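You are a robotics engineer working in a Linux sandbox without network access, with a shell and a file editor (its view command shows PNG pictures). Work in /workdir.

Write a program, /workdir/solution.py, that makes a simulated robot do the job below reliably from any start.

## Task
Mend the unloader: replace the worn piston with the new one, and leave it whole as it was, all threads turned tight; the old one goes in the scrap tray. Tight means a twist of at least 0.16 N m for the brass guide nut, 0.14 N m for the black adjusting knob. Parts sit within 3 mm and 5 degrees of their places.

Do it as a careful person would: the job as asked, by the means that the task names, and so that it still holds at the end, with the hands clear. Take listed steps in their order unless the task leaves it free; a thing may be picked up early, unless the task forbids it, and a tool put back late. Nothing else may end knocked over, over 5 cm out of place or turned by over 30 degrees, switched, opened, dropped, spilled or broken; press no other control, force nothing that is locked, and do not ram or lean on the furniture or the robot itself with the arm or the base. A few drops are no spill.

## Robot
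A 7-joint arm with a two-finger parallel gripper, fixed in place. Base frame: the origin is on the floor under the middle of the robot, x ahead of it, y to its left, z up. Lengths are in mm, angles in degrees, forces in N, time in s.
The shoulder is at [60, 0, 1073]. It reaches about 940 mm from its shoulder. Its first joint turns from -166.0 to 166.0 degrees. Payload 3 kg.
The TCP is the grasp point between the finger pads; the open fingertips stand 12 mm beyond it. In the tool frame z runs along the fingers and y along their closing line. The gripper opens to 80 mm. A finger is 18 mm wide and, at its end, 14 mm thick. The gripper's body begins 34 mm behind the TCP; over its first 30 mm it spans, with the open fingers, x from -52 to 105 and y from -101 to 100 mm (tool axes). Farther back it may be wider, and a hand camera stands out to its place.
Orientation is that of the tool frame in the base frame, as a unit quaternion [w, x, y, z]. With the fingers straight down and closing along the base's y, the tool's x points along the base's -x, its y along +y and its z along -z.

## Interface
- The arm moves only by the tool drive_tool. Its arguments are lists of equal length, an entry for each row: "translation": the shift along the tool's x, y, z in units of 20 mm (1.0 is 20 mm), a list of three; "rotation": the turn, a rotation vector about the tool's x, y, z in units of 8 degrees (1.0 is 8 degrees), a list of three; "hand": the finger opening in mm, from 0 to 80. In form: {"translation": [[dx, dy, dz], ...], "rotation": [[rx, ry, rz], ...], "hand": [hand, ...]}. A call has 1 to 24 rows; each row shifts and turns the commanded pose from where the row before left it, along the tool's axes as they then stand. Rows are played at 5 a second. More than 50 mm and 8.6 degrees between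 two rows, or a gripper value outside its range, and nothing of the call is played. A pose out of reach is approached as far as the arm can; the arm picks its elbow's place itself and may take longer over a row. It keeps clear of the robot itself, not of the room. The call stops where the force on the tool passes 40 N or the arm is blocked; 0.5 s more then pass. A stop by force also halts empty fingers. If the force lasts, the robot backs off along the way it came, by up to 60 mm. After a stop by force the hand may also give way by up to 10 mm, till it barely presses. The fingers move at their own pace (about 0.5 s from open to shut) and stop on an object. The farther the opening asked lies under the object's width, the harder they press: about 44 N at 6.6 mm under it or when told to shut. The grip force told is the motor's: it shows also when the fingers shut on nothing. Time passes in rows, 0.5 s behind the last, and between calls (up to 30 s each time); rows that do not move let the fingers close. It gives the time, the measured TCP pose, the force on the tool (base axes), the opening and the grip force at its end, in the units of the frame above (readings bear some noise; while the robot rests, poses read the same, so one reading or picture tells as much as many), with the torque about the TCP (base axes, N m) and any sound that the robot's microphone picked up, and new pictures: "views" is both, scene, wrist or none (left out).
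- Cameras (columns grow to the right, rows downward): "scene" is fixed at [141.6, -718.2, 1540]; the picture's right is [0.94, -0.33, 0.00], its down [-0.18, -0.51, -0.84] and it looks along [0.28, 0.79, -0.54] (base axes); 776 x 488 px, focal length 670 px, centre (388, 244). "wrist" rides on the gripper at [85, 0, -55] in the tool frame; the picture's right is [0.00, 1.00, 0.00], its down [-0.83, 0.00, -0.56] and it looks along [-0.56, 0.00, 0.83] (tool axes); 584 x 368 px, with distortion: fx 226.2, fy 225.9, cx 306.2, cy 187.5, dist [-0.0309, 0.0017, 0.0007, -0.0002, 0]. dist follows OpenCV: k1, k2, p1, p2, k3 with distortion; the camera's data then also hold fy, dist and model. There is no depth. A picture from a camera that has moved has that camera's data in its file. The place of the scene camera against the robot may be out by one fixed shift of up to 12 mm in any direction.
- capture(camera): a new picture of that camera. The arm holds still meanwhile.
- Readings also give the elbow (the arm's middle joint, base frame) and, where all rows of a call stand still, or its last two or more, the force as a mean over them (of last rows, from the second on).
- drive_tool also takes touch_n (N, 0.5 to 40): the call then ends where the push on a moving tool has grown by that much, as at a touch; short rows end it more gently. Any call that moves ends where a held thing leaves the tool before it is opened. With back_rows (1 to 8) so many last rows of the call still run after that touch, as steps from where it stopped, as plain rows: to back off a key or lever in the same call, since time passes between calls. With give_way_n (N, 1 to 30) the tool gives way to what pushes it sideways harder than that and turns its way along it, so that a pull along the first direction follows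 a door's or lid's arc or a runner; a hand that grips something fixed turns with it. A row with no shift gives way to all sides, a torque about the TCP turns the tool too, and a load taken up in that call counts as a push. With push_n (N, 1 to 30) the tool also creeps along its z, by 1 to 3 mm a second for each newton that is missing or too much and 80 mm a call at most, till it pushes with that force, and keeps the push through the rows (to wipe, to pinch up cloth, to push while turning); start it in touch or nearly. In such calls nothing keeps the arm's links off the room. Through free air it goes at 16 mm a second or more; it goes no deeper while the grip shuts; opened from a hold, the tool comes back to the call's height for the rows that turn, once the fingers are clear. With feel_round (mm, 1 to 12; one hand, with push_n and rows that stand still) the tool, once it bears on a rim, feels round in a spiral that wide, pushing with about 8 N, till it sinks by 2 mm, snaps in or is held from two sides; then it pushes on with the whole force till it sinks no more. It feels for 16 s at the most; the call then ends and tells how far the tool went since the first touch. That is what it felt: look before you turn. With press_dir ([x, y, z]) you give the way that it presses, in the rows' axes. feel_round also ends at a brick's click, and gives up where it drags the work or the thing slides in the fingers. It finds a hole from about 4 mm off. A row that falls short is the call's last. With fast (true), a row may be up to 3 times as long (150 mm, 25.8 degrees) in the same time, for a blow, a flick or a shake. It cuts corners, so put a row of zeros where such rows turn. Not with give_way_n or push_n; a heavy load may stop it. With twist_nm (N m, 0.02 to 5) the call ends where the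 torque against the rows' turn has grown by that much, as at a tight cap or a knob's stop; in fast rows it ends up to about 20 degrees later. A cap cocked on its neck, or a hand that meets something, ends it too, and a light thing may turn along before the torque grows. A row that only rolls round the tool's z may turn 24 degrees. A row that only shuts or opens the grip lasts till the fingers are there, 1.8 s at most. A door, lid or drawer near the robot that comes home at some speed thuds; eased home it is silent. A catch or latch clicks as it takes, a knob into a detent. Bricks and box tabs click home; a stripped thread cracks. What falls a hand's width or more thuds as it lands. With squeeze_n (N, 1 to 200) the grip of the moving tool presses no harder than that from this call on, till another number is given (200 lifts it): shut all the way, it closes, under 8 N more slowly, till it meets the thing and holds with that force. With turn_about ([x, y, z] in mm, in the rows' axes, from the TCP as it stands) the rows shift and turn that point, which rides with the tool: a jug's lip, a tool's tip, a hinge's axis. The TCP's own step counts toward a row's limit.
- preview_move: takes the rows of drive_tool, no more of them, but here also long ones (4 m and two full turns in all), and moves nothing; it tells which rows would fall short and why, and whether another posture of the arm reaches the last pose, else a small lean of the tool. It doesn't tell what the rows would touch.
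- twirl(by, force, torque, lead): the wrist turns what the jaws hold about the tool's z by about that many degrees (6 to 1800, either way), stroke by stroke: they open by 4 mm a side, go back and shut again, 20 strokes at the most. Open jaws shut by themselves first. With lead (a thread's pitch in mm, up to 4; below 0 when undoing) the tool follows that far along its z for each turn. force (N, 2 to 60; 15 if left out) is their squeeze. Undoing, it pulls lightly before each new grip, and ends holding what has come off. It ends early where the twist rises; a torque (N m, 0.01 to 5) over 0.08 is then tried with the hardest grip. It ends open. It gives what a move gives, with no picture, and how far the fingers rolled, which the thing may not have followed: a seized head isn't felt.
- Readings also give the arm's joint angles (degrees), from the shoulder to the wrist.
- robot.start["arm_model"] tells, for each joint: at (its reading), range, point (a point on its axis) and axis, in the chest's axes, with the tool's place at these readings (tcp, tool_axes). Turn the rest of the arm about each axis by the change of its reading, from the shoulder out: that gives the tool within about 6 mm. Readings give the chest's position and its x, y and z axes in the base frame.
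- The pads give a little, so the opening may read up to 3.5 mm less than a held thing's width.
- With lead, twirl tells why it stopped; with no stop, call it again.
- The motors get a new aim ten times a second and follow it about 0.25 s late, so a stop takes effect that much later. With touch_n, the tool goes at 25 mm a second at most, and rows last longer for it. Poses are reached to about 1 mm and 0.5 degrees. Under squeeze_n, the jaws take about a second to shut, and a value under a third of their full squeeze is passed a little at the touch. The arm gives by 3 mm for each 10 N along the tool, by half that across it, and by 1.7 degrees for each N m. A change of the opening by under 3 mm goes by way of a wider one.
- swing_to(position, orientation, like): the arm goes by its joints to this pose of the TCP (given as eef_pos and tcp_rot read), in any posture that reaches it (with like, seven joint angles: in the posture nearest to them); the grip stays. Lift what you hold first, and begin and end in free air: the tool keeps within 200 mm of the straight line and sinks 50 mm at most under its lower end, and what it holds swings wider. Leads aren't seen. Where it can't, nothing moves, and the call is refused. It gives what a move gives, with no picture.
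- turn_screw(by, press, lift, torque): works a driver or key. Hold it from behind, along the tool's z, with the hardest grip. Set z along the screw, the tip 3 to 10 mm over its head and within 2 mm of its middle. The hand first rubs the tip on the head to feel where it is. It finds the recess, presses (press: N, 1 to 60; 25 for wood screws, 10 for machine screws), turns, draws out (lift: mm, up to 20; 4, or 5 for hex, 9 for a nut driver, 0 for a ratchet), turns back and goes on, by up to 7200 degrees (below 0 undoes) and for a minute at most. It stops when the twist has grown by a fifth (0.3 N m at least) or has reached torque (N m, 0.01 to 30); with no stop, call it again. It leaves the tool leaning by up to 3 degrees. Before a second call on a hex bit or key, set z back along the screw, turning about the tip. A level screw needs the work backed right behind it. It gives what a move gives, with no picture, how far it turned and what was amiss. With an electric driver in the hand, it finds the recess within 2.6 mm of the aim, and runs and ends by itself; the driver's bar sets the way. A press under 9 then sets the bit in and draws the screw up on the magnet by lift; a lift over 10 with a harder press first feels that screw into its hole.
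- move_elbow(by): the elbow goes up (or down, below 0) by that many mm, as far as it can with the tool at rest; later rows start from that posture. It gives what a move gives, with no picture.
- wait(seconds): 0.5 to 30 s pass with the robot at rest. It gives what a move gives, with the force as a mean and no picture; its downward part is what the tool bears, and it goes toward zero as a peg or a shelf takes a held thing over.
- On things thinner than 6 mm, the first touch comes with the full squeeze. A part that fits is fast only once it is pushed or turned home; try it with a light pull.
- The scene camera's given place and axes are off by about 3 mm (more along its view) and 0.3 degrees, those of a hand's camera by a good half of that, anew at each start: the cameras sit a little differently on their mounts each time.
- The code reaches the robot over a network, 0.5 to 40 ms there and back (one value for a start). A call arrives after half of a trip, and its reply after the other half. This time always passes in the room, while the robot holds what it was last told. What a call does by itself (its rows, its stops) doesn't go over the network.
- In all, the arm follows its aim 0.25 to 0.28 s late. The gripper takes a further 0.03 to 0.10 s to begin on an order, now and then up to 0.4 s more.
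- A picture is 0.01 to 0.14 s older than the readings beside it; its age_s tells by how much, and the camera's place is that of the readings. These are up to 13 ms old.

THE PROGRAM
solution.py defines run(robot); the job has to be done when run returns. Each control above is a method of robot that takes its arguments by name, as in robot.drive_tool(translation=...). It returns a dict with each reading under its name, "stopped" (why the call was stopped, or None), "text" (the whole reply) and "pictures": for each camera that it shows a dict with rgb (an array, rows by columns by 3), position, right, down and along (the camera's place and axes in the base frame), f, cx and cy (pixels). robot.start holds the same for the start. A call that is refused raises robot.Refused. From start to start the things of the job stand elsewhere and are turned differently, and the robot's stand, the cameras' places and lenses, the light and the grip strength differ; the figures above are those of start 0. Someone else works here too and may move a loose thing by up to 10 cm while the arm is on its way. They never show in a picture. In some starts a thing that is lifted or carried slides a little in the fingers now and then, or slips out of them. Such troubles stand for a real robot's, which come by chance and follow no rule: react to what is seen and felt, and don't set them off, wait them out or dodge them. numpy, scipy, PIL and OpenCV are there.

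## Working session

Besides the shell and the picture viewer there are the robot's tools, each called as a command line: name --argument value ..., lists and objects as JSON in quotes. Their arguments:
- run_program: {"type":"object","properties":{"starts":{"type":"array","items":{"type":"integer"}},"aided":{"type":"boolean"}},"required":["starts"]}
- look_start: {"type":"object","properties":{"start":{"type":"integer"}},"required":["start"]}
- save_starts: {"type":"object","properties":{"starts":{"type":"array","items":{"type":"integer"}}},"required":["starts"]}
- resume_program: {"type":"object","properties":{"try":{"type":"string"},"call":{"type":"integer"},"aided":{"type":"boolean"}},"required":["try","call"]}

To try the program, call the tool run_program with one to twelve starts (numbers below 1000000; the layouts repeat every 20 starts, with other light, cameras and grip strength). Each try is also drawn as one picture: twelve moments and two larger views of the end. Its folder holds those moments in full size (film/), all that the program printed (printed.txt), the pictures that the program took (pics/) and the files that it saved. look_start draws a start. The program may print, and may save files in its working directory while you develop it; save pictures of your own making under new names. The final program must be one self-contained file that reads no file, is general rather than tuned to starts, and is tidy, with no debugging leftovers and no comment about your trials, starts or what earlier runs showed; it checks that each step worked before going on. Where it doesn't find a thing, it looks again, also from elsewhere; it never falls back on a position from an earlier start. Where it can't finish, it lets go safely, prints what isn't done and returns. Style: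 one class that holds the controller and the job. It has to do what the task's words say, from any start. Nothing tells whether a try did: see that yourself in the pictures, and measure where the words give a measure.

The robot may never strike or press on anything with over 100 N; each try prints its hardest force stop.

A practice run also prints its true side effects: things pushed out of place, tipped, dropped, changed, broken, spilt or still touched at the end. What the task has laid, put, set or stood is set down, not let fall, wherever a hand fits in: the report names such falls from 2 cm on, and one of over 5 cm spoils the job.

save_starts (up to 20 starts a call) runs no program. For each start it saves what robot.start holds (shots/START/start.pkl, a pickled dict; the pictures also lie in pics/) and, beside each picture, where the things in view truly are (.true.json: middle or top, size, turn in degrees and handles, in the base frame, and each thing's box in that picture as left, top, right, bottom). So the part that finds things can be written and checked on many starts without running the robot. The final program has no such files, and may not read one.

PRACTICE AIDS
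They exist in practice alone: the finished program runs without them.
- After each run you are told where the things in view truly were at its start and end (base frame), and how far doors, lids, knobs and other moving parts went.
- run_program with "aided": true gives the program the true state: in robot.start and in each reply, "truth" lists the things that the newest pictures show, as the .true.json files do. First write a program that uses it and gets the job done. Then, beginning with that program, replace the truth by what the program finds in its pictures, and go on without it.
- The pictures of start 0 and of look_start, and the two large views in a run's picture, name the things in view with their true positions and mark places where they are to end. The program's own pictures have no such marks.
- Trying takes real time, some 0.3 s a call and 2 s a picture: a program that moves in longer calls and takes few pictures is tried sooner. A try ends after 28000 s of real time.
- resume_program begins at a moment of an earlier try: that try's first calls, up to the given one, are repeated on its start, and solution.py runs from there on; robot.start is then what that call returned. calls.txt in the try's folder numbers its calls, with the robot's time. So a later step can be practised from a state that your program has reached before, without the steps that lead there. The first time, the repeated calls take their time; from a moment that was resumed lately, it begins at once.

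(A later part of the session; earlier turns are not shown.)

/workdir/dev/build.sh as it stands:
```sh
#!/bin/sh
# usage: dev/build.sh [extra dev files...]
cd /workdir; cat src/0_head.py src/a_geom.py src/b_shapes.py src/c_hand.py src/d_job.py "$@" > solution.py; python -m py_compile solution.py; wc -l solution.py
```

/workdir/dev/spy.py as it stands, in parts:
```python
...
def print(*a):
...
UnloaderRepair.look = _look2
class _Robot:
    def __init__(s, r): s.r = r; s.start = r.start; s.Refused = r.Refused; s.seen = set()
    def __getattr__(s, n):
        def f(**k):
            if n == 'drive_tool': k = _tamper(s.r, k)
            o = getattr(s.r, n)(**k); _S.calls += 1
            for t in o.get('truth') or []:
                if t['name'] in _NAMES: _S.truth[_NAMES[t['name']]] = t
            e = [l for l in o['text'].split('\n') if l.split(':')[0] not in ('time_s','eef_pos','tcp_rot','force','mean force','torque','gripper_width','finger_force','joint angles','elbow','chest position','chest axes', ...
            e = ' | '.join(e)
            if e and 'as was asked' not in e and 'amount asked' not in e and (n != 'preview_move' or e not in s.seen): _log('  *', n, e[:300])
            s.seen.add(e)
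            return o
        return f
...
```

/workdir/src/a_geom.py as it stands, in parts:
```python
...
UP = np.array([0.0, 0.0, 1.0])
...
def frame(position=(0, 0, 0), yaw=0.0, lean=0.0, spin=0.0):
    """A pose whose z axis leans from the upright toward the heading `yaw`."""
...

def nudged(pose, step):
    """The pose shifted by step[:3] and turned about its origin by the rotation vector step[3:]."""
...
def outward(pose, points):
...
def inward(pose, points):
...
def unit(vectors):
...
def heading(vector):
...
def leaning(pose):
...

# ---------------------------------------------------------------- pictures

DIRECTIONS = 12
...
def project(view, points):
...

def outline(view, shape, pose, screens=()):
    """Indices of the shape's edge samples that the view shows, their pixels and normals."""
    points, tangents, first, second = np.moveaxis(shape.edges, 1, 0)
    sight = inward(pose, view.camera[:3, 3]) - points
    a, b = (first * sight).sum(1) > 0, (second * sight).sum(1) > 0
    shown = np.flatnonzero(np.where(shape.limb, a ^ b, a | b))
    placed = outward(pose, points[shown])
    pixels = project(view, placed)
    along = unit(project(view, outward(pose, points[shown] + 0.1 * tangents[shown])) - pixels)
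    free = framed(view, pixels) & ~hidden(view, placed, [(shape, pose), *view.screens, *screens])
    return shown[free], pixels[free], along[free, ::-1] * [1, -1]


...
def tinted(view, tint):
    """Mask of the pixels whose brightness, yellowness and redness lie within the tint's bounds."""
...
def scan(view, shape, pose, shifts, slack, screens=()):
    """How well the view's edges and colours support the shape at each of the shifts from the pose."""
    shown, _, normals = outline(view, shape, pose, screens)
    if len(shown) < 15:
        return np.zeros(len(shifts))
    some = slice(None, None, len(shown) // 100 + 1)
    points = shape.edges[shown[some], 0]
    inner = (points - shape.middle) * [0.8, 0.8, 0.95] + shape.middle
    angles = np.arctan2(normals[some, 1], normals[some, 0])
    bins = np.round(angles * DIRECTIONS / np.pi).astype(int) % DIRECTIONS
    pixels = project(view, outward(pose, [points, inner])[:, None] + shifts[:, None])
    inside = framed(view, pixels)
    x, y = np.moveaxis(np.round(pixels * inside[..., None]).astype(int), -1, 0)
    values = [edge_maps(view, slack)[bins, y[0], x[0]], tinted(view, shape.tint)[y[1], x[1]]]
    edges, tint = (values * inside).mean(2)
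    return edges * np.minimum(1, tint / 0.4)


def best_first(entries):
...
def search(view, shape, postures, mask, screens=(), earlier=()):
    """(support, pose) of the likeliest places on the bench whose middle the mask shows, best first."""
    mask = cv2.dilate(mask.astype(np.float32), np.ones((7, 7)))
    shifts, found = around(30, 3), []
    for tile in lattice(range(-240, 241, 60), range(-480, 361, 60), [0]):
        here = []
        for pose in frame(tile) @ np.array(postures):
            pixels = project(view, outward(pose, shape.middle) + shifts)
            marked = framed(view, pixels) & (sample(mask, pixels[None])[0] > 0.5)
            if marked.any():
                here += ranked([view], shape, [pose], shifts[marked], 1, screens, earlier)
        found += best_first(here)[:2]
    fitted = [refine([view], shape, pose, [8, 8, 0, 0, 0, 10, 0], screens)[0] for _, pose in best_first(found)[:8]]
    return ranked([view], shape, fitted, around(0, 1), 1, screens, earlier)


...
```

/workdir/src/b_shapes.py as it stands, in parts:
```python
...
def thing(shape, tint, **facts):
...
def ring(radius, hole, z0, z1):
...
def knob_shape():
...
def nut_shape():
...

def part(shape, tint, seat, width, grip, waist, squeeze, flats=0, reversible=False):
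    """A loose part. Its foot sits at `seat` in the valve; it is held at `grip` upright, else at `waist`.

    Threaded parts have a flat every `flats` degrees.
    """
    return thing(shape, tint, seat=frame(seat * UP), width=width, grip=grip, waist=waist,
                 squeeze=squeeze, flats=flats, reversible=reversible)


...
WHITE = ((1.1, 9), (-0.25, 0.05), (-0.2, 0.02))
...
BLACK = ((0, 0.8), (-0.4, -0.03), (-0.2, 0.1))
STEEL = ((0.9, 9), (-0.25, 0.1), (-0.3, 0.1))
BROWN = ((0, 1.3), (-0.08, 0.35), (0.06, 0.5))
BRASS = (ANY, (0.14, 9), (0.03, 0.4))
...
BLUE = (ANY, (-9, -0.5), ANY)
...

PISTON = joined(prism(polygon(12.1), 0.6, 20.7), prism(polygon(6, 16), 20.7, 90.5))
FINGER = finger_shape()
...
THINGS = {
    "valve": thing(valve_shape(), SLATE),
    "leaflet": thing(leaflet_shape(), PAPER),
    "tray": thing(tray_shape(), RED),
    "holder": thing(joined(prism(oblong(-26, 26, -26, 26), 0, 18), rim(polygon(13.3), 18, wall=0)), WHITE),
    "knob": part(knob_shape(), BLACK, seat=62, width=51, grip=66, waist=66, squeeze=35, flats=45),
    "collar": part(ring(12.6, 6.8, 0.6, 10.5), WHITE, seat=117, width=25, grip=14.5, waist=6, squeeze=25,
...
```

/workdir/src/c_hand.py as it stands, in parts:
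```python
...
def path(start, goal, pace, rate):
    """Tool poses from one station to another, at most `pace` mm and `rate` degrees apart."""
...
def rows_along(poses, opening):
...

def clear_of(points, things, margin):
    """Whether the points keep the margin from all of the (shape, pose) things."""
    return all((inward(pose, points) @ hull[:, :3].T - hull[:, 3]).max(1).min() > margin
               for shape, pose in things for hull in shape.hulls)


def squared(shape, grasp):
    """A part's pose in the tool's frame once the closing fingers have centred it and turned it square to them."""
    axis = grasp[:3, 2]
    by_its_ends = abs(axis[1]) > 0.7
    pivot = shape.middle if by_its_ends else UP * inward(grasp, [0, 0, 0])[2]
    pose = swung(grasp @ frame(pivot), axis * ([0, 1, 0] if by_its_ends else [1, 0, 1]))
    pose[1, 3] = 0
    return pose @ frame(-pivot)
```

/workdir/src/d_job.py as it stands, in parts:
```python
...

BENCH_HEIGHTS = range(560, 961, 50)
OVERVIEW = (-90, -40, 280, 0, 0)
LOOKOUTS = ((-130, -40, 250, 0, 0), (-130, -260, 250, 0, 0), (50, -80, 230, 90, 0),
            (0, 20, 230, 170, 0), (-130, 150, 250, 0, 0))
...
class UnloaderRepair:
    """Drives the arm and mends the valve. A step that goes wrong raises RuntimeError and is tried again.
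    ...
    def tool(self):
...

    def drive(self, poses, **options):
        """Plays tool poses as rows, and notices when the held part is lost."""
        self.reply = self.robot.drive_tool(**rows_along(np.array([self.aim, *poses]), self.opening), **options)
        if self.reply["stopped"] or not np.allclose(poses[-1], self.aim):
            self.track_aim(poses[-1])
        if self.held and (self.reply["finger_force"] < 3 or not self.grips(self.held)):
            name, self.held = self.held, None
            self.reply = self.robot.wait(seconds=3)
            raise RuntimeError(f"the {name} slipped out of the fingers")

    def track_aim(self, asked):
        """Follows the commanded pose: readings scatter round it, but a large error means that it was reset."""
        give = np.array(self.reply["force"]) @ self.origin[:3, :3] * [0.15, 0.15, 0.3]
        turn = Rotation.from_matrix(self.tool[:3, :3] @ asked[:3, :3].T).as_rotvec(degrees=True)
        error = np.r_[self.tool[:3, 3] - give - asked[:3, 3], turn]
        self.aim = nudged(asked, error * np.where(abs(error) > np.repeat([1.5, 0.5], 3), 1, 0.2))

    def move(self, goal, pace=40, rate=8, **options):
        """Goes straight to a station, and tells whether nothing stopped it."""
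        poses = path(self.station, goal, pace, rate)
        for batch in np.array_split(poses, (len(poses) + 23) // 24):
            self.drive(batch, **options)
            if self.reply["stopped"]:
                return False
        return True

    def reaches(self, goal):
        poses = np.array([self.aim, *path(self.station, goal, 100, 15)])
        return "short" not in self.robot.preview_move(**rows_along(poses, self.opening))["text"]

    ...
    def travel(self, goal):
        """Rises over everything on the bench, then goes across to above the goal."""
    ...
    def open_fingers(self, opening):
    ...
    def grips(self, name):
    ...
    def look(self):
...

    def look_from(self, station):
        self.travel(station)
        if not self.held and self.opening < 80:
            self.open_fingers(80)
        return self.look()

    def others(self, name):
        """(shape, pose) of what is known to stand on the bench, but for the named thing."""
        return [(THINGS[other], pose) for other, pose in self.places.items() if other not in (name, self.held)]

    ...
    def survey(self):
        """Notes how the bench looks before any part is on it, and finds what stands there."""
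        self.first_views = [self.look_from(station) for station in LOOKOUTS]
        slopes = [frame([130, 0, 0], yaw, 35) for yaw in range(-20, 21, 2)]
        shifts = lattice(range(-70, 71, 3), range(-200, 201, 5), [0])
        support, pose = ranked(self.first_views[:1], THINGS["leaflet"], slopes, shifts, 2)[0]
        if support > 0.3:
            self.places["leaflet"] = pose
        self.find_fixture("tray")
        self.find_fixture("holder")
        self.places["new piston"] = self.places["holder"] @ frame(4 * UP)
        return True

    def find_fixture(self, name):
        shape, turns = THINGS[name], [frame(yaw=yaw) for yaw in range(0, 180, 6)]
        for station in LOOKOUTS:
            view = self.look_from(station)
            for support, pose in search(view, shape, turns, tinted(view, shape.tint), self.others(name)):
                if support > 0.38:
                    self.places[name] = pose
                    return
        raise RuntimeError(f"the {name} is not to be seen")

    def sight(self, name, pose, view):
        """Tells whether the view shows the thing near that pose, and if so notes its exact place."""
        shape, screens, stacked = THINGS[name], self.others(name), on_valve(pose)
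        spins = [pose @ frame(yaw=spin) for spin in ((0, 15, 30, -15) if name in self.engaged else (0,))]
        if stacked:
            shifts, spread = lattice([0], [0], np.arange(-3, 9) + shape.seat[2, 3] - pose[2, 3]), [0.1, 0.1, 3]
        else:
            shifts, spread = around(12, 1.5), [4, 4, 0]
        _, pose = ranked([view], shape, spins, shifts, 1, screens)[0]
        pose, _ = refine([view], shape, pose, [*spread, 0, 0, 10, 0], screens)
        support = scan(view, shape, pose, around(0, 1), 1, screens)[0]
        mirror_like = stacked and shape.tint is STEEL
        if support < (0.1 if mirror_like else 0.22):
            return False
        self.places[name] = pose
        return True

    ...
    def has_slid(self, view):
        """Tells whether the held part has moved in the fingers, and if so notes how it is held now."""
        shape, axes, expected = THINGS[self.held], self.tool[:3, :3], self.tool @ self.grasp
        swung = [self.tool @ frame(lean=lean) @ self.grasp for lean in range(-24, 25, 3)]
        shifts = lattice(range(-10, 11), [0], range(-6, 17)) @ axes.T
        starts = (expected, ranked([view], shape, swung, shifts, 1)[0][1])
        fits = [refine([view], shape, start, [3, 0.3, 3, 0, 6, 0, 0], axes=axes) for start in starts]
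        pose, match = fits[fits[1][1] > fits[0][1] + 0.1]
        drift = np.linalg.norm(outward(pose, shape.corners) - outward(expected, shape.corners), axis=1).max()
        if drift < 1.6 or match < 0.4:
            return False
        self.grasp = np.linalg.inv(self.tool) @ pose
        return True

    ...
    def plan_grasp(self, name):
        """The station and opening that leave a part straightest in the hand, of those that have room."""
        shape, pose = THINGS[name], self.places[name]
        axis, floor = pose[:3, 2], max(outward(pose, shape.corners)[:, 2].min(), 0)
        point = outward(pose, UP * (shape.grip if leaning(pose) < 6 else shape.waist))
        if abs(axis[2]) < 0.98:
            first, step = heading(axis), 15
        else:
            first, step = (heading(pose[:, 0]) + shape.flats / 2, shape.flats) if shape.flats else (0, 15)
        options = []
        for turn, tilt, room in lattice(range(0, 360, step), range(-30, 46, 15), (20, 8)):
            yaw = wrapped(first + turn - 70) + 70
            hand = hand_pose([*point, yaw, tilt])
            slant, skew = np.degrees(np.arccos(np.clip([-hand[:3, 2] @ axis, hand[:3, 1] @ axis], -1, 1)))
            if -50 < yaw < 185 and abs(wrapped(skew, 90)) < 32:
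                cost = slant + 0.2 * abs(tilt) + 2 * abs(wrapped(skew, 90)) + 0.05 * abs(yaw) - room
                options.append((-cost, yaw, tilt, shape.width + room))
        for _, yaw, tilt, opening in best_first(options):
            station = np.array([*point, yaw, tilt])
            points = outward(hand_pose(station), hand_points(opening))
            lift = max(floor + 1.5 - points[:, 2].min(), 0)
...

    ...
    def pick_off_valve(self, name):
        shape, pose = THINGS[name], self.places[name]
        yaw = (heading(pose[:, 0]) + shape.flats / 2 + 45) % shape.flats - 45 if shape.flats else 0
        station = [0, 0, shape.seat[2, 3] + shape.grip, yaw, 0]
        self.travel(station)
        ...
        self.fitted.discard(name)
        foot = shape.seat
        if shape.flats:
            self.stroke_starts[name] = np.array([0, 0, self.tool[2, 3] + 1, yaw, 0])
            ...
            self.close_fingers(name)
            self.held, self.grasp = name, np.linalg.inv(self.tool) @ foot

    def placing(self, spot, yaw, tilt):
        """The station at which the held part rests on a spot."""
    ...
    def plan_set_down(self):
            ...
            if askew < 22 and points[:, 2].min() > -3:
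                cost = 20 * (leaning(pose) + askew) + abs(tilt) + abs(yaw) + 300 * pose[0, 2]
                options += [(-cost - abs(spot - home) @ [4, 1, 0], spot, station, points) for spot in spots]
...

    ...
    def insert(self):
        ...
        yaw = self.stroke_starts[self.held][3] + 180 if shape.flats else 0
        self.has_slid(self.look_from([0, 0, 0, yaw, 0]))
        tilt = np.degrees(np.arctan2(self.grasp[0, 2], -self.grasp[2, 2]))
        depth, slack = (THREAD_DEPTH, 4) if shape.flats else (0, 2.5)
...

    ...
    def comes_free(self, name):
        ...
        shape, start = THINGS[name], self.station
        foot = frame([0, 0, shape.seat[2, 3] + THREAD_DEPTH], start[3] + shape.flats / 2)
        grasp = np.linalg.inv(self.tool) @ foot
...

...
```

```bash
cd /workdir; cat > dev/ed.py <<'E'
def sub(path,*pairs):
    s=open('/workdir/'+path).read()
    for a,b in zip(pairs[::2],pairs[1::2]):
        assert s.count(a)==1,(s.count(a),a)
        s=s.replace(a,b)
    open('/workdir/'+path,'w').write(s)
def between(path,a,b,new):
    s=open('/workdir/'+path).read(); i=s.index(a); j=s.index(b,i+1) if b else len(s)
    open('/workdir/'+path,'w').write(s[:i]+new+s[j:])
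E
cd dev; python - <<'E'
from ed import *
sub('src/a_geom.py',
'''    edges, tint = (values * inside).mean(2)
    return edges * np.minimum(1, tint / 0.4)''','''    edges, tint = (values * inside).mean(2)
    return edges * np.minimum(1, tint / 0.4) * min(1, len(shown) / len(facing(view, shape, pose)) / 0.45)''',
'''def outline(view, shape, pose, screens=()):
    """Indices of the shape's edge samples that the view shows, their pixels and normals."""
    points, tangents, first, second = np.moveaxis(shape.edges, 1, 0)
    sight = inward(pose, view.camera[:3, 3]) - points
    a, b = (first * sight).sum(1) > 0, (second * sight).sum(1) > 0
    shown = np.flatnonzero(np.where(shape.limb, a ^ b, a | b))
    placed = outward(pose, points[shown])
    pixels = project(view, placed)
    along = unit(project(view, outward(pose, points[shown] + 0.1 * tangents[shown])) - pixels)
''','''def facing(view, shape, pose):
    """Indices of the shape's edge samples that are turned toward the camera."""
    sight = inward(pose, view.camera[:3, 3]) - shape.edges[:, :1]
    first, second = (shape.edges[:, 2:] * sight).sum(2).T > 0
    return np.flatnonzero(np.where(shape.limb, first ^ second, first | second))


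def outline(view, shape, pose, screens=()):
    """Indices of the shape's edge samples that the view shows, their pixels and normals."""
    shown = facing(view, shape, pose)
    points, tangents = shape.edges[shown, 0], shape.edges[shown, 1]
    placed = outward(pose, points)
    pixels = project(view, placed)
    along = unit(project(view, outward(pose, points + 0.1 * tangents)) - pixels)
''',
'''        found += best_first(here)[:2]
''','''        found += [entry for entry in best_first(here)[:2] if clear_of(outward(entry[1], [shape.middle]), screens, -8)]
''',
'''# ---------------------------------------------------------------- pictures
''','''def clear_of(points, things, margin):
    """Whether the points keep the margin from all of the (shape, pose) things."""
    return all((inward(pose, points) @ hull[:, :3].T - hull[:, 3]).max(1).min() > margin
               for shape, pose in things for hull in shape.hulls)


# ---------------------------------------------------------------- pictures
''')
between('src/c_hand.py','def clear_of','def squared','')
between('src/b_shapes.py','def part(','ANY =','''def part(shape, tint, seat, length, width, grip, waist, squeeze, flats=0, reversible=False):
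    """A loose part. Its foot sits at `seat` in the valve; it is held at `grip` upright, else at `waist`.

    A threaded part has a flat every `flats` degrees, and one faces the fingers at the yaw `flat_yaw`.
    """
    shape = Record(**{**vars(shape), "corners": np.r_[shape.corners, [0 * UP, length * UP]]})
    return thing(shape, tint, seat=frame(seat * UP), width=width, grip=grip, waist=waist, squeeze=squeeze,
                 flats=flats, flat_yaw=flats / 2 - 90, reversible=reversible)


''')
between('src/b_shapes.py','    "knob": part','}\nVALVE','''    "knob": part(knob_shape(), BLACK, seat=62, length=79, width=51, grip=66, waist=66, squeeze=35, flats=45),
    "collar": part(COLLAR, WHITE, seat=117, length=11, width=25, grip=15, waist=6, squeeze=25, reversible=True),
    "spring": part(SPRING, BLUE, seat=89, length=28, width=22, grip=17, waist=18, squeeze=25, reversible=True),
    "nut": part(nut_shape(), BRASS, seat=66, length=23, width=30, grip=29, waist=18, squeeze=35, flats=60),
    "worn piston": part(PISTON, BROWN, seat=40, length=92, width=12, grip=74, waist=60, squeeze=40),
    "new piston": part(PISTON, STEEL, seat=40, length=92, width=12, grip=74, waist=60, squeeze=40),
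''')
sub('src/b_shapes.py','PISTON = joined','COLLAR = ring(12.6, 6.8, 0.6, 10.5)\nSPRING = ring(11, 8, 2, 26.7)\nPISTON = joined')
between('src/d_job.py','    def drive(','    def reaches','''    def drive(self, poses, **options):
        """Plays tool poses as rows, and tells whether all were played. Notices when the held part is lost."""
        rows = rows_along(np.array([self.aim, *poses]), self.opening)
        self.reply = self.robot.drive_tool(**rows, **options)
        self.aim = poses[-1]
        cut_short = bool(self.reply["stopped"]) or "out of reach" in self.reply["text"]
        if cut_short or "push_n" in options:
            self.track_aim(1.2, 0.4)
        elif np.linalg.norm(rows["translation"][-1] + rows["rotation"][-1]) < 0.3:
            self.track_aim(3, 1.5)
        if self.held and (self.reply["finger_force"] < 3 or not self.grips(self.held)):
            name, self.held = self.held, None
            self.reply = self.robot.wait(seconds=3)
            raise RuntimeError(f"the {name} slipped out of the fingers")
        return not cut_short

    def track_aim(self, mm, degrees):
        """Follows the commanded pose. Readings scatter round it; an error beyond the bounds is taken in full."""
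        give = np.array(self.reply["force"]) @ self.origin[:3, :3] * [0.15, 0.15, 0.3]
        turn = Rotation.from_matrix(self.tool[:3, :3] @ self.aim[:3, :3].T).as_rotvec(degrees=True)
        error = np.r_[self.tool[:3, 3] - give - self.aim[:3, 3], turn]
        self.aim = nudged(self.aim, error * np.where(abs(error) > np.repeat([mm, degrees], 3), 1, 0.15))

    def move(self, goal, pace=40, rate=8, **options):
        """Goes straight to a station, and tells whether it got there."""
        poses = path(self.station, goal, pace, rate)
        return all(self.drive(batch, **options) for batch in np.array_split(poses, (len(poses) + 23) // 24))

''')
between('src/d_job.py','    def look_from','    def others','''    def look_from(self, station):
        """Looks with open fingers from above a station, or from as near to it as the arm reaches."""
        arm = station[:2] - inward(self.origin, SHOULDER)[:2]
        self.travel([*(station[:2] - unit(arm) * max(np.linalg.norm(arm) - EASY_REACH, 0)), *station[2:]])
        if not self.held and self.opening < 80:
            self.open_fingers(80)
        return self.look()

''')
between('src/d_job.py','        self.find_fixture("tray")\n        self.find_fixture("holder")','    def sight','''        self.places["tray"] = next(self.candidates("tray"))
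        for pose in self.candidates("holder"):
            if self.sight("new piston", pose @ frame(4 * UP), self.look_from([*pose[:3, 3], 0, 0])):
                self.places["holder"] = pose
                return True

    def candidates(self, name):
        """The poses at which the tray or the holder seems to stand, from one lookout after another."""
        shape, turns = THINGS[name], [frame(yaw=yaw) for yaw in range(0, 180, 6)]
        for station in LOOKOUTS:
            view = self.look_from(station)
            found = search(view, shape, turns, tinted(view, shape.tint), self.others(name))
            yield from (pose for support, pose in found if support > 0.38)
        raise RuntimeError(f"the {name} is not to be seen")

''')
sub('src/d_job.py','BENCH_HEIGHTS = ','SHOULDER, EASY_REACH = (60, 0, 1073), 770\nBENCH_HEIGHTS = ',
'            self.find_fixture("tray")','            self.places["tray"] = next(self.candidates("tray"))',
'(heading(pose[:, 0]) + shape.flats / 2, shape.flats)','(heading(pose[:, 0]) + shape.flat_yaw, shape.flats)',
'(heading(pose[:, 0]) + shape.flats / 2 + 45)','(heading(pose[:, 0]) + shape.flat_yaw + 45)',
'start[3] + shape.flats / 2)','start[3] - shape.flat_yaw)',
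'abs(tilt) + abs(yaw) + 300','abs(tilt) + 5 * abs(yaw) + 600',
'''        view = self.look_from(station)
        if self.has_slid''','''        self.travel(station)
        view = self.look()
        if self.has_slid''',
'''        self.has_slid(self.look_from([0, 0, 0, yaw, 0]))
''','''        self.travel([0, 0, 0, yaw, 0])
        self.has_slid(self.look())
''',
'''        drift = np.linalg.norm(outward(pose, shape.corners) - outward(expected, shape.corners), axis=1).max()
        if drift < 1.6 or match < 0.4:
''','''        drift = np.linalg.inv(expected) @ pose
        if match < 0.4 or (leaning(drift) < 4 and np.linalg.norm(drift[:3, 3] * [1, 1, 0.5]) < 1.4):
''',
'swung = [self','leanings = [self','shape, swung, shifts','shape, leanings, shifts',
'        foot = shape.seat\n','','np.linalg.inv(self.tool) @ foot\n\n    def placing','np.linalg.inv(self.tool) @ shape.seat\n\n    def placing')
sub('dev/spy.py',"class _Robot:","""_ta = UnloaderRepair.track_aim
def _ta2(self, mm, deg):
    if mm > 2 and np.linalg.norm(self.reply['force']) < 2: _bi.print(*(self.tool - self.aim)[:3, 3], *Rotation.from_matrix(self.tool[:3, :3] @ self.aim[:3, :3].T).as_rotvec(degrees=True), file=open('aim.txt', 'a'))
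    _ta(self, mm, deg)
UnloaderRepair.track_aim = _ta2
class _Robot:""","(n != 'preview_move' or e not in s.seen)","(n != 'preview_move' or 'short' in e)")
E
cd ..; dev/build.sh dev/spy.py
```

```text
1171 solution.py
```

run_program --starts '[20,21,22,24,25,26,27,28,29,37,38,39]' --aided true

```text
start 20: the program ran to its end; ended at 699 s after 370 calls; force stops 0; side effects: none; picture: runs/020_start20/film.png
truly, at the start (base frame, mm): new piston middle [610.0, 10.0, 772.0], turned -90.0 degrees; black adjusting knob middle [590.0, 200.0, 823.0], turned -90.0 degrees; scrap top [486.0, 376.0, 726.0], turned -83.0 degrees; unloader leaflet middle [808.0, 248.0, 855.0], turned -92.0 degrees; black spray gun middle [653.0, -137.0, 738.0], turned -80.0 degrees; scrap tray middle [486.0, 376.0, 737.0], turned -83.0 degrees; black filter housing middle [820.0, -84.0, 766.0], turned -90.0 degrees
truly, at the end (base frame, mm): black adjusting knob middle [590.0, 200.0, 823.0], turned -91.0 degrees; worn piston middle [487.0, 378.0, 772.0], turned -90.0 degrees; scrap top [486.0, 376.0, 726.0], turned -83.0 degrees; scrap tray middle [486.0, 376.0, 737.0], turned -83.0 degrees; unloader leaflet middle [808.0, 248.0, 855.0], turned -92.0 degrees
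The unloader is mended.

start 21: the program ran to its end; ended at 695 s after 375 calls; force stops 0; side effects: none; picture: runs/020_start21/film.png
truly, at the start (base frame, mm): new piston middle [560.0, 10.0, 772.0], turned -90.0 degrees; black adjusting knob middle [540.0, 200.0, 823.0], turned -90.0 degrees; scrap top [447.0, 409.0, 726.0], turned -87.0 degrees; scrap tray middle [447.0, 409.0, 737.0], turned -87.0 degrees
truly, at the end (base frame, mm): black adjusting knob middle [540.0, 200.0, 823.0], turned -87.0 degrees; worn piston middle [447.0, 413.0, 772.0], turned -90.0 degrees; scrap top [447.0, 410.0, 726.0], turned -87.0 degrees; scrap tray middle [447.0, 410.0, 737.0], turned -87.0 degrees; unloader leaflet middle [744.0, 294.0, 855.0], turned -87.0 degrees
truly, parts that move: drive isolator turns from 0 (shut) to 90 (open) degrees: 0 at the start, 0 to 0 on the way, 0 at the end
The unloader is mended.

start 22: the program ran to its end; ended at 728 s after 400 calls; force stops 0; side effects: none; picture: runs/020_start22/film.png
truly, at the start (base frame, mm): new piston middle [610.0, 60.0, 772.0], turned -90.0 degrees; black adjusting knob middle [590.0, 250.0, 823.0], turned -90.0 degrees; scrap top [508.0, 453.0, 726.0], turned -105.0 degrees; scrap tray middle [508.0, 453.0, 737.0], turned -105.0 degrees
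truly, at the end (base frame, mm): black adjusting knob middle [590.0, 250.0, 823.0], turned -89.0 degrees; worn piston middle [512.0, 454.0, 772.0], turned -90.0 degrees; scrap top [508.0, 453.0, 726.0], turned -105.0 degrees; unloader leaflet middle [792.0, 325.0, 855.0], turned -86.0 degrees; scrap tray middle [508.0, 453.0, 737.0], turned -105.0 degrees
truly, parts that move: drive isolator turns from 0 (shut) to 90 (open) degrees: 0 at the start, 0 to 0 on the way, 0 at the end
Setback: the spring is no longer where it was
The unloader is mended.

start 24: the program ran to its end; ended at 767 s after 400 calls; force stops 0; side effects: none; picture: runs/020_start24/film.png
truly, at the start (base frame, mm): new piston middle [610.0, 210.0, 772.0], turned -90.0 degrees; black adjusting knob middle [590.0, 400.0, 823.0], turned -90.0 degrees; scrap top [530.0, 580.0, 726.0], turned -76.0 degrees
truly, at the end (base frame, mm): black adjusting knob middle [590.0, 400.0, 823.0], turned -91.0 degrees; worn piston middle [530.0, 582.0, 772.0], turned -90.0 degrees; scrap top [530.0, 580.0, 726.0], turned -76.0 degrees; scrap tray middle [530.0, 580.0, 737.0], turned -76.0 degrees; unloader leaflet middle [800.0, 479.0, 855.0], turned -91.0 degrees
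Setback: the knob is no longer where it was
The unloader is mended.

start 25: the program ran to its end; ended at 690 s after 375 calls; force stops 0; side effects: none; picture: runs/020_start25/film.png
truly, at the start (base frame, mm): new piston middle [560.0, 60.0, 772.0], turned -90.0 degrees; black adjusting knob middle [540.0, 250.0, 823.0], turned -90.0 degrees; scrap top [520.0, 447.0, 726.0], turned -109.0 degrees; black spray gun middle [603.0, -87.0, 738.0], turned -80.0 degrees; brass hose nipple middle [370.0, -212.0, 739.0], turned -50.0 degrees; black filter housing middle [770.0, -34.0, 766.0], turned -90.0 degrees; brass hose union middle [510.0, -244.0, 737.0], turned -110.0 degrees
truly, at the end (base frame, mm): black adjusting knob middle [540.0, 250.0, 823.0], turned -90.0 degrees; worn piston middle [520.0, 448.0, 772.0], turned -90.0 degrees; scrap top [520.0, 447.0, 726.0], turned -109.0 degrees; scrap tray middle [520.0, 447.0, 737.0], turned -109.0 degrees; unloader leaflet middle [747.0, 358.0, 855.0], turned -91.0 degrees
The unloader is mended.

start 26: the program ran to its end; ended at 724 s after 382 calls; force stops 0; side effects: none; picture: runs/020_start26/film.png
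truly, at the start (base frame, mm): new piston middle [710.0, 160.0, 772.0], turned -90.0 degrees; black adjusting knob middle [690.0, 350.0, 823.0], turned -90.0 degrees; scrap top [679.0, 539.0, 726.0], turned -77.0 degrees; brass hose nipple middle [520.0, -112.0, 739.0], turned -50.0 degrees; brass hose union middle [660.0, -144.0, 737.0], turned -110.0 degrees
truly, at the end (base frame, mm): black adjusting knob middle [690.0, 350.0, 823.0], turned -91.0 degrees; worn piston middle [662.0, 534.0, 772.0], turned -90.0 degrees; scrap top [679.0, 539.0, 726.0], turned -77.0 degrees; scrap tray middle [679.0, 539.0, 737.0], turned -77.0 degrees; unloader leaflet middle [894.0, 435.0, 855.0], turned -87.0 degrees
The unloader is mended.

start 27: the program ran to its end; ended at 827 s after 439 calls; force stops 0; side effects: none; picture: runs/020_start27/film.png
truly, at the start (base frame, mm): new piston middle [710.0, 60.0, 772.0], turned -90.0 degrees; black adjusting knob middle [690.0, 250.0, 823.0], turned -90.0 degrees; scrap top [594.0, 445.0, 726.0], turned -82.0 degrees; scrap tray middle [594.0, 445.0, 737.0], turned -82.0 degrees
truly, at the end (base frame, mm): black adjusting knob middle [690.0, 250.0, 823.0], turned -98.0 degrees; worn piston middle [594.0, 447.0, 772.0], turned -90.0 degrees; scrap top [594.0, 445.0, 726.0], turned -82.0 degrees; scrap tray middle [594.0, 445.0, 737.0], turned -82.0 degrees; unloader leaflet middle [900.0, 306.0, 855.0], turned -93.0 degrees
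Setback: the nut is no longer where it was
Setback: the knob jams before it is home
The unloader is mended.

start 28: the program ran to its end; ended at 732 s after 395 calls; force stops 0; side effects: none; picture: runs/020_start28/film.png
truly, at the start (base frame, mm): new piston middle [510.0, 60.0, 772.0], turned -90.0 degrees; black adjusting knob middle [490.0, 250.0, 823.0], turned -90.0 degrees; scrap top [449.0, 442.0, 726.0], turned -108.0 degrees; scrap tray middle [449.0, 442.0, 737.0], turned -108.0 degrees; unloader leaflet middle [687.0, 356.0, 855.0], turned -88.0 degrees
truly, at the end (base frame, mm): black adjusting knob middle [490.0, 250.0, 823.0], turned -89.0 degrees; worn piston middle [448.0, 442.0, 772.0], turned -90.0 degrees; scrap top [449.0, 442.0, 726.0], turned -108.0 degrees; scrap tray middle [449.0, 442.0, 737.0], turned -108.0 degrees; unloader leaflet middle [687.0, 356.0, 855.0], turned -88.0 degrees
truly, parts that move: drive isolator turns from 0 (shut) to 90 (open) degrees: 0 at the start, 0 to 0 on the way, 0 at the end
Setback: the spring is no longer where it was
The unloader is mended.

start 29: the program ran to its end; ended at 700 s after 373 calls; force stops 0; side effects: none; picture: runs/020_start29/film.png
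truly, at the start (base frame, mm): new piston middle [660.0, 60.0, 772.0], turned -90.0 degrees; black adjusting knob middle [640.0, 250.0, 823.0], turned -90.0 degrees; scrap top [588.0, 418.0, 726.0], turned -86.0 degrees; brass hose nipple middle [470.0, -212.0, 739.0], turned -50.0 degrees; brass hose union middle [610.0, -244.0, 737.0], turned -110.0 degrees; black spray gun middle [703.0, -87.0, 738.0], turned -80.0 degrees
truly, at the end (base frame, mm): black adjusting knob middle [640.0, 250.0, 823.0], turned -89.0 degrees; worn piston middle [588.0, 422.0, 772.0], turned -89.0 degrees; scrap top [588.0, 418.0, 726.0], turned -86.0 degrees; scrap tray middle [588.0, 418.0, 737.0], turned -86.0 degrees; unloader leaflet middle [863.0, 309.0, 855.0], turned -93.0 degrees
The unloader is mended.

start 37: the program ran to its end; ended at 681 s after 370 calls; force stops 0; side effects: none; picture: runs/020_start37/film.png
truly, at the start (base frame, mm): new piston middle [560.0, 60.0, 772.0], turned -90.0 degrees; black adjusting knob middle [540.0, 250.0, 823.0], turned -90.0 degrees; scrap top [511.0, 441.0, 726.0], turned -85.0 degrees; unloader leaflet middle [722.0, 343.0, 855.0], turned -90.0 degrees; black spray gun middle [603.0, -87.0, 738.0], turned -80.0 degrees; black filter housing middle [770.0, -33.0, 766.0], turned -90.0 degrees; scrap tray middle [511.0, 441.0, 737.0], turned -85.0 degrees; brass hose nipple middle [370.0, -212.0, 739.0], turned -50.0 degrees
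truly, at the end (base frame, mm): black adjusting knob middle [540.0, 250.0, 823.0], turned -92.0 degrees; worn piston middle [510.0, 441.0, 772.0], turned -90.0 degrees; scrap top [511.0, 441.0, 726.0], turned -85.0 degrees; unloader leaflet middle [722.0, 343.0, 855.0], turned -90.0 degrees; scrap tray middle [511.0, 441.0, 737.0], turned -85.0 degrees
The unloader is mended.

start 38: the program ran to its end; ended at 780 s after 425 calls; force stops 0; side effects: none; picture: runs/020_start38/film.png
truly, at the start (base frame, mm): new piston middle [560.0, 110.0, 772.0], turned -90.0 degrees; black adjusting knob middle [540.0, 300.0, 823.0], turned -90.0 degrees; scrap top [440.0, 511.0, 726.0], turned -94.0 degrees; scrap tray middle [440.0, 511.0, 737.0], turned -94.0 degrees; unloader leaflet middle [751.0, 352.0, 855.0], turned -93.0 degrees
truly, at the end (base frame, mm): black adjusting knob middle [540.0, 300.0, 823.0], turned -92.0 degrees; worn piston middle [441.0, 515.0, 772.0], turned -90.0 degrees; scrap top [440.0, 511.0, 726.0], turned -94.0 degrees; unloader leaflet middle [751.0, 352.0, 855.0], turned -93.0 degrees; scrap tray middle [440.0, 511.0, 737.0], turned -94.0 degrees
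Setback: the collar is no longer where it was
The unloader is mended.

start 39: the program ran to its end; ended at 691 s after 371 calls; force stops 0; side effects: none; picture: runs/020_start39/film.png
truly, at the start (base frame, mm): new piston middle [610.0, 10.0, 772.0], turned -90.0 degrees; black adjusting knob middle [590.0, 200.0, 823.0], turned -90.0 degrees; scrap top [472.0, 408.0, 726.0], turned -71.0 degrees; scrap tray middle [472.0, 408.0, 737.0], turned -71.0 degrees
truly, at the end (base frame, mm): black adjusting knob middle [590.0, 200.0, 823.0], turned -90.0 degrees; worn piston middle [473.0, 409.0, 772.0], turned -90.0 degrees; scrap top [472.0, 408.0, 726.0], turned -71.0 degrees; scrap tray middle [472.0, 408.0, 737.0], turned -71.0 degrees; unloader leaflet middle [811.0, 291.0, 855.0], turned -88.0 degrees
truly, parts that move: drive isolator turns from 0 (shut) to 90 (open) degrees: 0 at the start, 0 to 0 on the way, 0 at the end
The unloader is mended.
```

```bash
cd /workdir; grep -n -B22 -A45 "jams before" runs/020_start27/log.txt | grep -v " look " | cut -c1-175; python - <<'E'
import numpy as np,glob
np.set_printoptions(suppress=True,precision=2)
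a=np.concatenate([np.loadtxt(f) for f in glob.glob('/workdir/runs/020*/aim.txt')]); print(a.mean(0),a.std(0),abs(a).max(0))
E
echo; grep "has_slid view -> True" runs/020*/log.txt | cut -c10-200; echo; for d in runs/020*; do echo $d $(grep " 120 -> " $d/log.txt | sed 's/.*120 -> \([-0-9.]*\).*/\1/' | tr '\n' ' ') $(grep "calibrate" $d/log.txt | cut -c20-80); done
```

```text
240- 637  sight knob P[-119.7   -0.1    0. ] view -> True s=0.37 [-119.8   -0.1   39.5] lean 0 hd 68 TRUE [-120.    -0.    39.5] tilt 0 yaw 113.0 
241- 637  > pick_up knob call 337
242- 637   plan_grasp knob -> ([-119.8   -0.1   66.     0.3    0. ],71.0)  
243- 643   lower [-119.8   -0.1  105.     0.3    0. ] 0 -> 0.3 [-119.1   -0.1  105.3    0.5    0. ] F[-0.2, -0.1, 0.2] Tz-0.02 w70.7 g0.0 
245- 644   sight knob P[-119.8   -0.1    0. ] view -> True s=0.44 [-119.7    0.1   39.5] lean 0 hd 68 TRUE [-120.    -0.    39.5] tilt 0 yaw 113.0 
246- 648   lower [-119.7    0.1   66.     0.3    0. ] 8 -> -0.0 [-119.3   -1.    66.     0.     0. ] F[0.0, 0.5, -0.6] Tz0.01 w70.7 g0.0 
248- 649   sight knob P[-119.7    0.1    0. ] view -> True s=0.39 [-119.5    0.1   39.5] lean 0 hd 71 TRUE [-120.    -0.    39.5] tilt 0 yaw 113.0 
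249- 650   close_fingers knob -> None [-119.3   -1.    65.9    0.     0. ] F[0.1, -0.4, -0.4] Tz0.03 w50.6 g34.0 
250- 650  > insert call 347
252- 663   has_slid view -> False m=0.73 [  0.3   0.5 184.4] lean 0 hd -132 fit [  1.2   0.3 185.1] lean 2 hd -132 TRUE [  0.    0.1 184.5] tilt 0 yaw -90.0 
253- 676   lower [ -0.2   0.1 128.5 157.8   0. ] 120 -> 4.1 [ -0.2   0.1 132.6 157.8  -0.1] F[0.8, 1.0, -0.8] Tz0.02 w50.6 g34.2 
254- 676  > screw_on knob call 355
255- 680   turn -180 0 16 -> True [  0.5  -0.2 132.  -22.1  -0.1] F[-1.8, 0.2, 4.3] Tz0.04 w50.6 g34.1 
256- 684   comes_free knob -> False [  0.5  -0.2 132.  -22.2  -0.1] F[-0.4, 0.3, -0.6] Tz0.01 w50.6 g34.6 
257- 690   close_fingers knob -> None [ -0.1  -0.  129.  157.9   0.2] F[2.4, -0.4, -0.1] Tz-0.01 w50.6 g33.7 
258- 692   turn -180.0 -0.8 21 -> True [  0.4  -0.2 128.6 -22.5   0.2] F[-0.9, -0.7, 0.1] Tz0.0 w50.6 g33.4 
259- 698   close_fingers knob -> None [  0.   -0.1 129.3 157.8   0.2] F[-0.2, 0.1, -0.2] Tz-0.01 w50.5 g34.3 
260- 699   turn -180.0 -0.7 21 -> False [  0.   -0.1 129.3 151.    0.2] F[0.2, 0.1, 1.3] Tz0.0 w50.5 g33.9 
261- 700   turn -14 0 0.7 -> False [  0.   -0.1 129.3 150.5   0.2] F[0.4, -0.4, 0.6] Tz-0.01 w50.5 g34.3 
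262: 700 PRINT Setback: the knob jams before it is home
263- 700 > put_on knob call 371
265- 708  sight knob P[ 0.  0. 62.] view -> True s=0.40 [ -0.    0.  104.4] lean 0 hd -8 TRUE [  0.    0.1 104.5] tilt 0 yaw -97.0 
266- 708  > pick_up knob call 375
267- 715   lower (0,0,128.0,-30.6,0) 10 -> 0.5 [  0.3  -0.1 128.5 -30.7  -0. ] F[0.0, -0.5, 0.5] Tz-0.01 w70.4 g0.1 
268- 715   > unscrew knob call 380
269- 718    close_fingers knob -> None [  0.2  -0.3 129.7 -30.2  -0.1] F[0.6, 0.7, -0.3] Tz0.01 w50.7 g33.9 
270- 721    turn 180 0.8 21 -> True [ -0.1   0.3 130.6 149.9  -0.1] F[-1.8, 0.3, 0.2] Tz0.02 w50.7 g34.1 
271- 727    close_fingers knob -> None [ -0.3   0.3 129.8 -30.2   0.2] F[-0.4, 0.6, -0.1] Tz-0.02 w50.4 g33.9 
272- 729    turn 167.3 0.7 21 -> True [  0.2  -0.3 130.3 137.5   0.2] F[1.6, -2.1, 0.3] Tz0.03 w50.4 g33.8 
273- 732    turn 25 1.5 2.5 -> True [  0.2  -0.  131.6 162.1   0. ] F[1.7, 0.4, -1.4] Tz-0.02 w50.4 g33.4 
274- 734    comes_free knob -> True [  0.3  -0.  137.7 162.1  -0.1] F[0.4, 0.1, -1.0] Tz0.0 w50.4 g33.3 
275- 734  > insert call 391
277- 739   has_slid view -> False m=0.73 [ -0.5  -0.1 183.5] lean 0 hd -143 fit [ -0.1  -0.3 185.3] lean 2 hd -143 TRUE [ -1.    0.1 185.5] tilt 0 yaw -97.0 
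278- 753   lower [  0.2  -0.1 127.6 149.4   0. ] 120 -> 2.9 [  0.3  -0.3 130.5 149.3   0.3] F[0.2, -0.2, -0.3] Tz-0.04 w50.4 g33.9 
279- 753  > screw_on knob call 398
280- 756   turn -180 0 16 -> True [ -0.1   0.2 130.  -30.7   0.3] F[-2.9, 0.2, 4.4] Tz-0.03 w50.4 g34.2 
281- 761   comes_free knob -> False [ -0.1   0.1 130.  -30.5   0.1] F[-3.5, 0.7, -1.4] Tz-0.03 w50.4 g33.6 
282- 767   close_fingers knob -> None [  0.6  -0.4 129.3 149.7   0.2] F[2.4, 1.8, 0.5] Tz-0.01 w50.6 g33.3 
283- 769   turn -180.0 -0.8 21 -> True [ -0.4   0.2 128.5 -30.8   0.1] F[-1.7, 1.6, -0.1] Tz0.03 w50.6 g33.7 
284- 776   close_fingers knob -> None [  0.    0.1 128.  149.3   0.2] F[1.0, 0.9, -0.1] Tz-0.01 w50.4 g33.1 
285- 779   turn -180.0 -0.7 21 -> True [  0.   -0.  127.3 -30.7   0.2] F[0.5, -0.3, -3.2] Tz-0.02 w50.4 g33.5 
286- 785   close_fingers knob -> None [  0.4  -0.3 129.2 149.4   0.1] F[0.1, 0.4, -0.3] Tz0.01 w50.7 g33.5 
287- 788   turn -180.0 -0.8 21 -> True [ -0.4  -0.  128.4 -30.8  -0. ] F[-0.9, 0.9, 2.8] Tz-0.03 w50.7 g33.7 
288- 793   close_fingers knob -> None [  0.1  -0.3 129.5 149.4   0.1] F[-2.6, -2.8, 1.3] Tz0.02 w50.6 g33.2 
289- 796   turn -180.0 -0.8 21 -> True [  0.1  -0.  128.8 -30.9   0.1] F[-0.6, -0.6, 2.6] Tz0.06 w50.6 g33.6 
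290- 802   close_fingers knob -> None [  1.1  -0.5 129.  149.3   0.1] F[0.2, -0.6, -0.1] Tz-0.02 w50.5 g33.5 
291- 804   turn -149.9 -0.6 21 -> True [ -1.1   0.1 128.6  -0.5   0.1] F[-3.4, -2.4, 0.2] Tz0.02 w50.5 g32.9 
292- 809   turn -14 0 0.7 -> True [ -1.    0.4 128.5 -14.4   0.2] F[-4.3, -2.2, 0.8] Tz0.14 w50.6 g33.6 
293- 814   turn -14 0 0.7 -> True [ -0.8   0.6 128.5 -28.2   0.1] F[-4.3, 2.3, 0.3] Tz0.22 w50.6 g33.1 
294- 816   turn -14 0 0.7 -> False [ -0.8   0.6 128.5 -30.2   0. ] F[-1.9, 0.7, 0.9] Tz0.02 w50.6 g33.3 
295- 817   turn -14 0 0.7 -> False [ -0.8   0.6 128.5 -30.2   0. ] F[-0.1, 0.9, 0.3] Tz0.07 w50.6 g33.4 
296- 818 > put_on knob call 432
298- 822  sight knob P[ 0.  0. 62.] view -> True s=0.36 [  0.    0.  102.1] lean 0 hd 34 TRUE [  0.    0.1 101.5] tilt 0 yaw -98.0 
299- 822 > take_off worn piston call 436
301- 825  sight worn piston P[-96.3 197.    4. ] view -> True s=0.41 [-96.3 197.   50. ] lean 0 hd 1 TRUE [-96.1 197.   50.5] tilt 0 yaw -90.0 
302- 827 PRINT The unloader is mended.
[-0.01  0.03  0.02 -0.01 -0.    0.01] [0.79 0.7  0.85 0.14 0.14 0.16] [6.57 4.29 4.79 0.47 0.52 1.03]

start21/log.txt: 136  has_slid view -> True m=0.71 [-119.4   -0.4  187.9] lean 0 hd 67 fit [-119.4   -0.4  187.9] lean 0 hd 67 TRUE [-119.1   -0.9  187.4] tilt 0 yaw 113.0 
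start22/log.txt: 136  has_slid view -> True m=0.73 [-120.3    0.3  186.2] lean 2 hd 68 fit [-120.6    0.3  186.3] lean 2 hd 68 TRUE [-119.2    0.1  186.4] tilt 0 yaw 113.0 
start25/log.txt: 198  has_slid view -> True m=0.56 [-109.6 -241.   149. ] lean 8 hd 2 fit [-109.6 -241.   149. ] lean 8 hd 2 TRUE [-119.7 -242.1  160.3] tilt 1 yaw -90.0 
start25/log.txt: 518   has_slid view -> True m=0.60 [  0.4  -0.5 158.6] lean 4 hd -1 fit [ -0.3  -0.5 159. ] lean 4 hd -1 TRUE [  1.   -0.9 158.3] tilt 0 yaw -90.0 
start38/log.txt: 608  has_slid view -> True m=0.39 [-119.4 -159.6  149. ] lean 4 hd -62 fit [-113.4 -159.5  142.8] lean 19 hd -0 TRUE [-119.9 -159.8  149.6] tilt 0 yaw -146.0 
start38/log.txt: 610  has_slid view -> True m=0.50 [-120.4 -159.8  150.3] lean 5 hd -62 fit [-113.1 -159.7  143.1] lean 18 hd -0 TRUE [-120.9 -159.8  150.6] tilt 5 yaw -146.0 

runs/020_start20 3.9 7.4 4.0 4.2 4.0 rue [590. 199.8 721.8] 0.01 [ 86. 0.5 -57.1] TRUE [ 0.
runs/020_start21 3.9 4.2 4.2 3.8 4.2 rue [540.1 199.9 721.6] -0.00 [ 84.5 0.5 -52.5] TRUE [ -0.1
runs/020_start22 3.9 4.1 3.9 4.3 4.0 rue [590.2 249.7 721.6] -0.10 [ 86.3 1.4 -58.5] TRUE [ -0.2
runs/020_start24 4.2 6.1 3.6 3.9 4.5 rue [590.1 399.9 721.5] -0.12 [ 84. 0.5 -55.4] TRUE [ -0.1
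runs/020_start25 3.9 4.1 5.5 3.7 4.0 rue [540. 249.9 721.7] -0.08 [ 86.2 -1.3 -57.3] TRUE [ 0.
runs/020_start26 4.1 4.1 4.1 4.1 4.1 rue [690.1 349.8 721.8] -0.11 [ 85.7 -1.6 -58.2] TRUE [ -0.1
runs/020_start27 3.9 4.2 4.4 4.1 4.1 2.9 rue [690. 249.9 721.5] -0.03 [ 86. 0.1 -53.4] TRUE [ 0.
runs/020_start28 4.1 4.5 4.2 4.2 4.0 rue [490. 250. 721.9] 0.02 [ 84.4 -0.8 -53. ] TRUE [ 0.
runs/020_start29 3.3 4.3 4.2 3.9 3.9 rue [640. 249.9 721.7] 0.12 [ 86.1 1.4 -57.6] TRUE [ 0.
runs/020_start37 3.8 4.1 3.9 3.9 4.3 rue [539.9 249.9 721.9] -0.05 [ 84.4 0.2 -54.3] TRUE [ 0.1
runs/020_start38 3.5 4.6 4.0 3.9 4.0 rue [540. 299.7 721.4] -0.04 [ 87.4 0.3 -59.3] TRUE [ -0.
runs/020_start39 3.9 6.6 4.2 4.0 4.1 rue [589.9 199.8 721.6] 0.03 [ 84.2 -1.9 -53.9] TRUE [ 0.1
```

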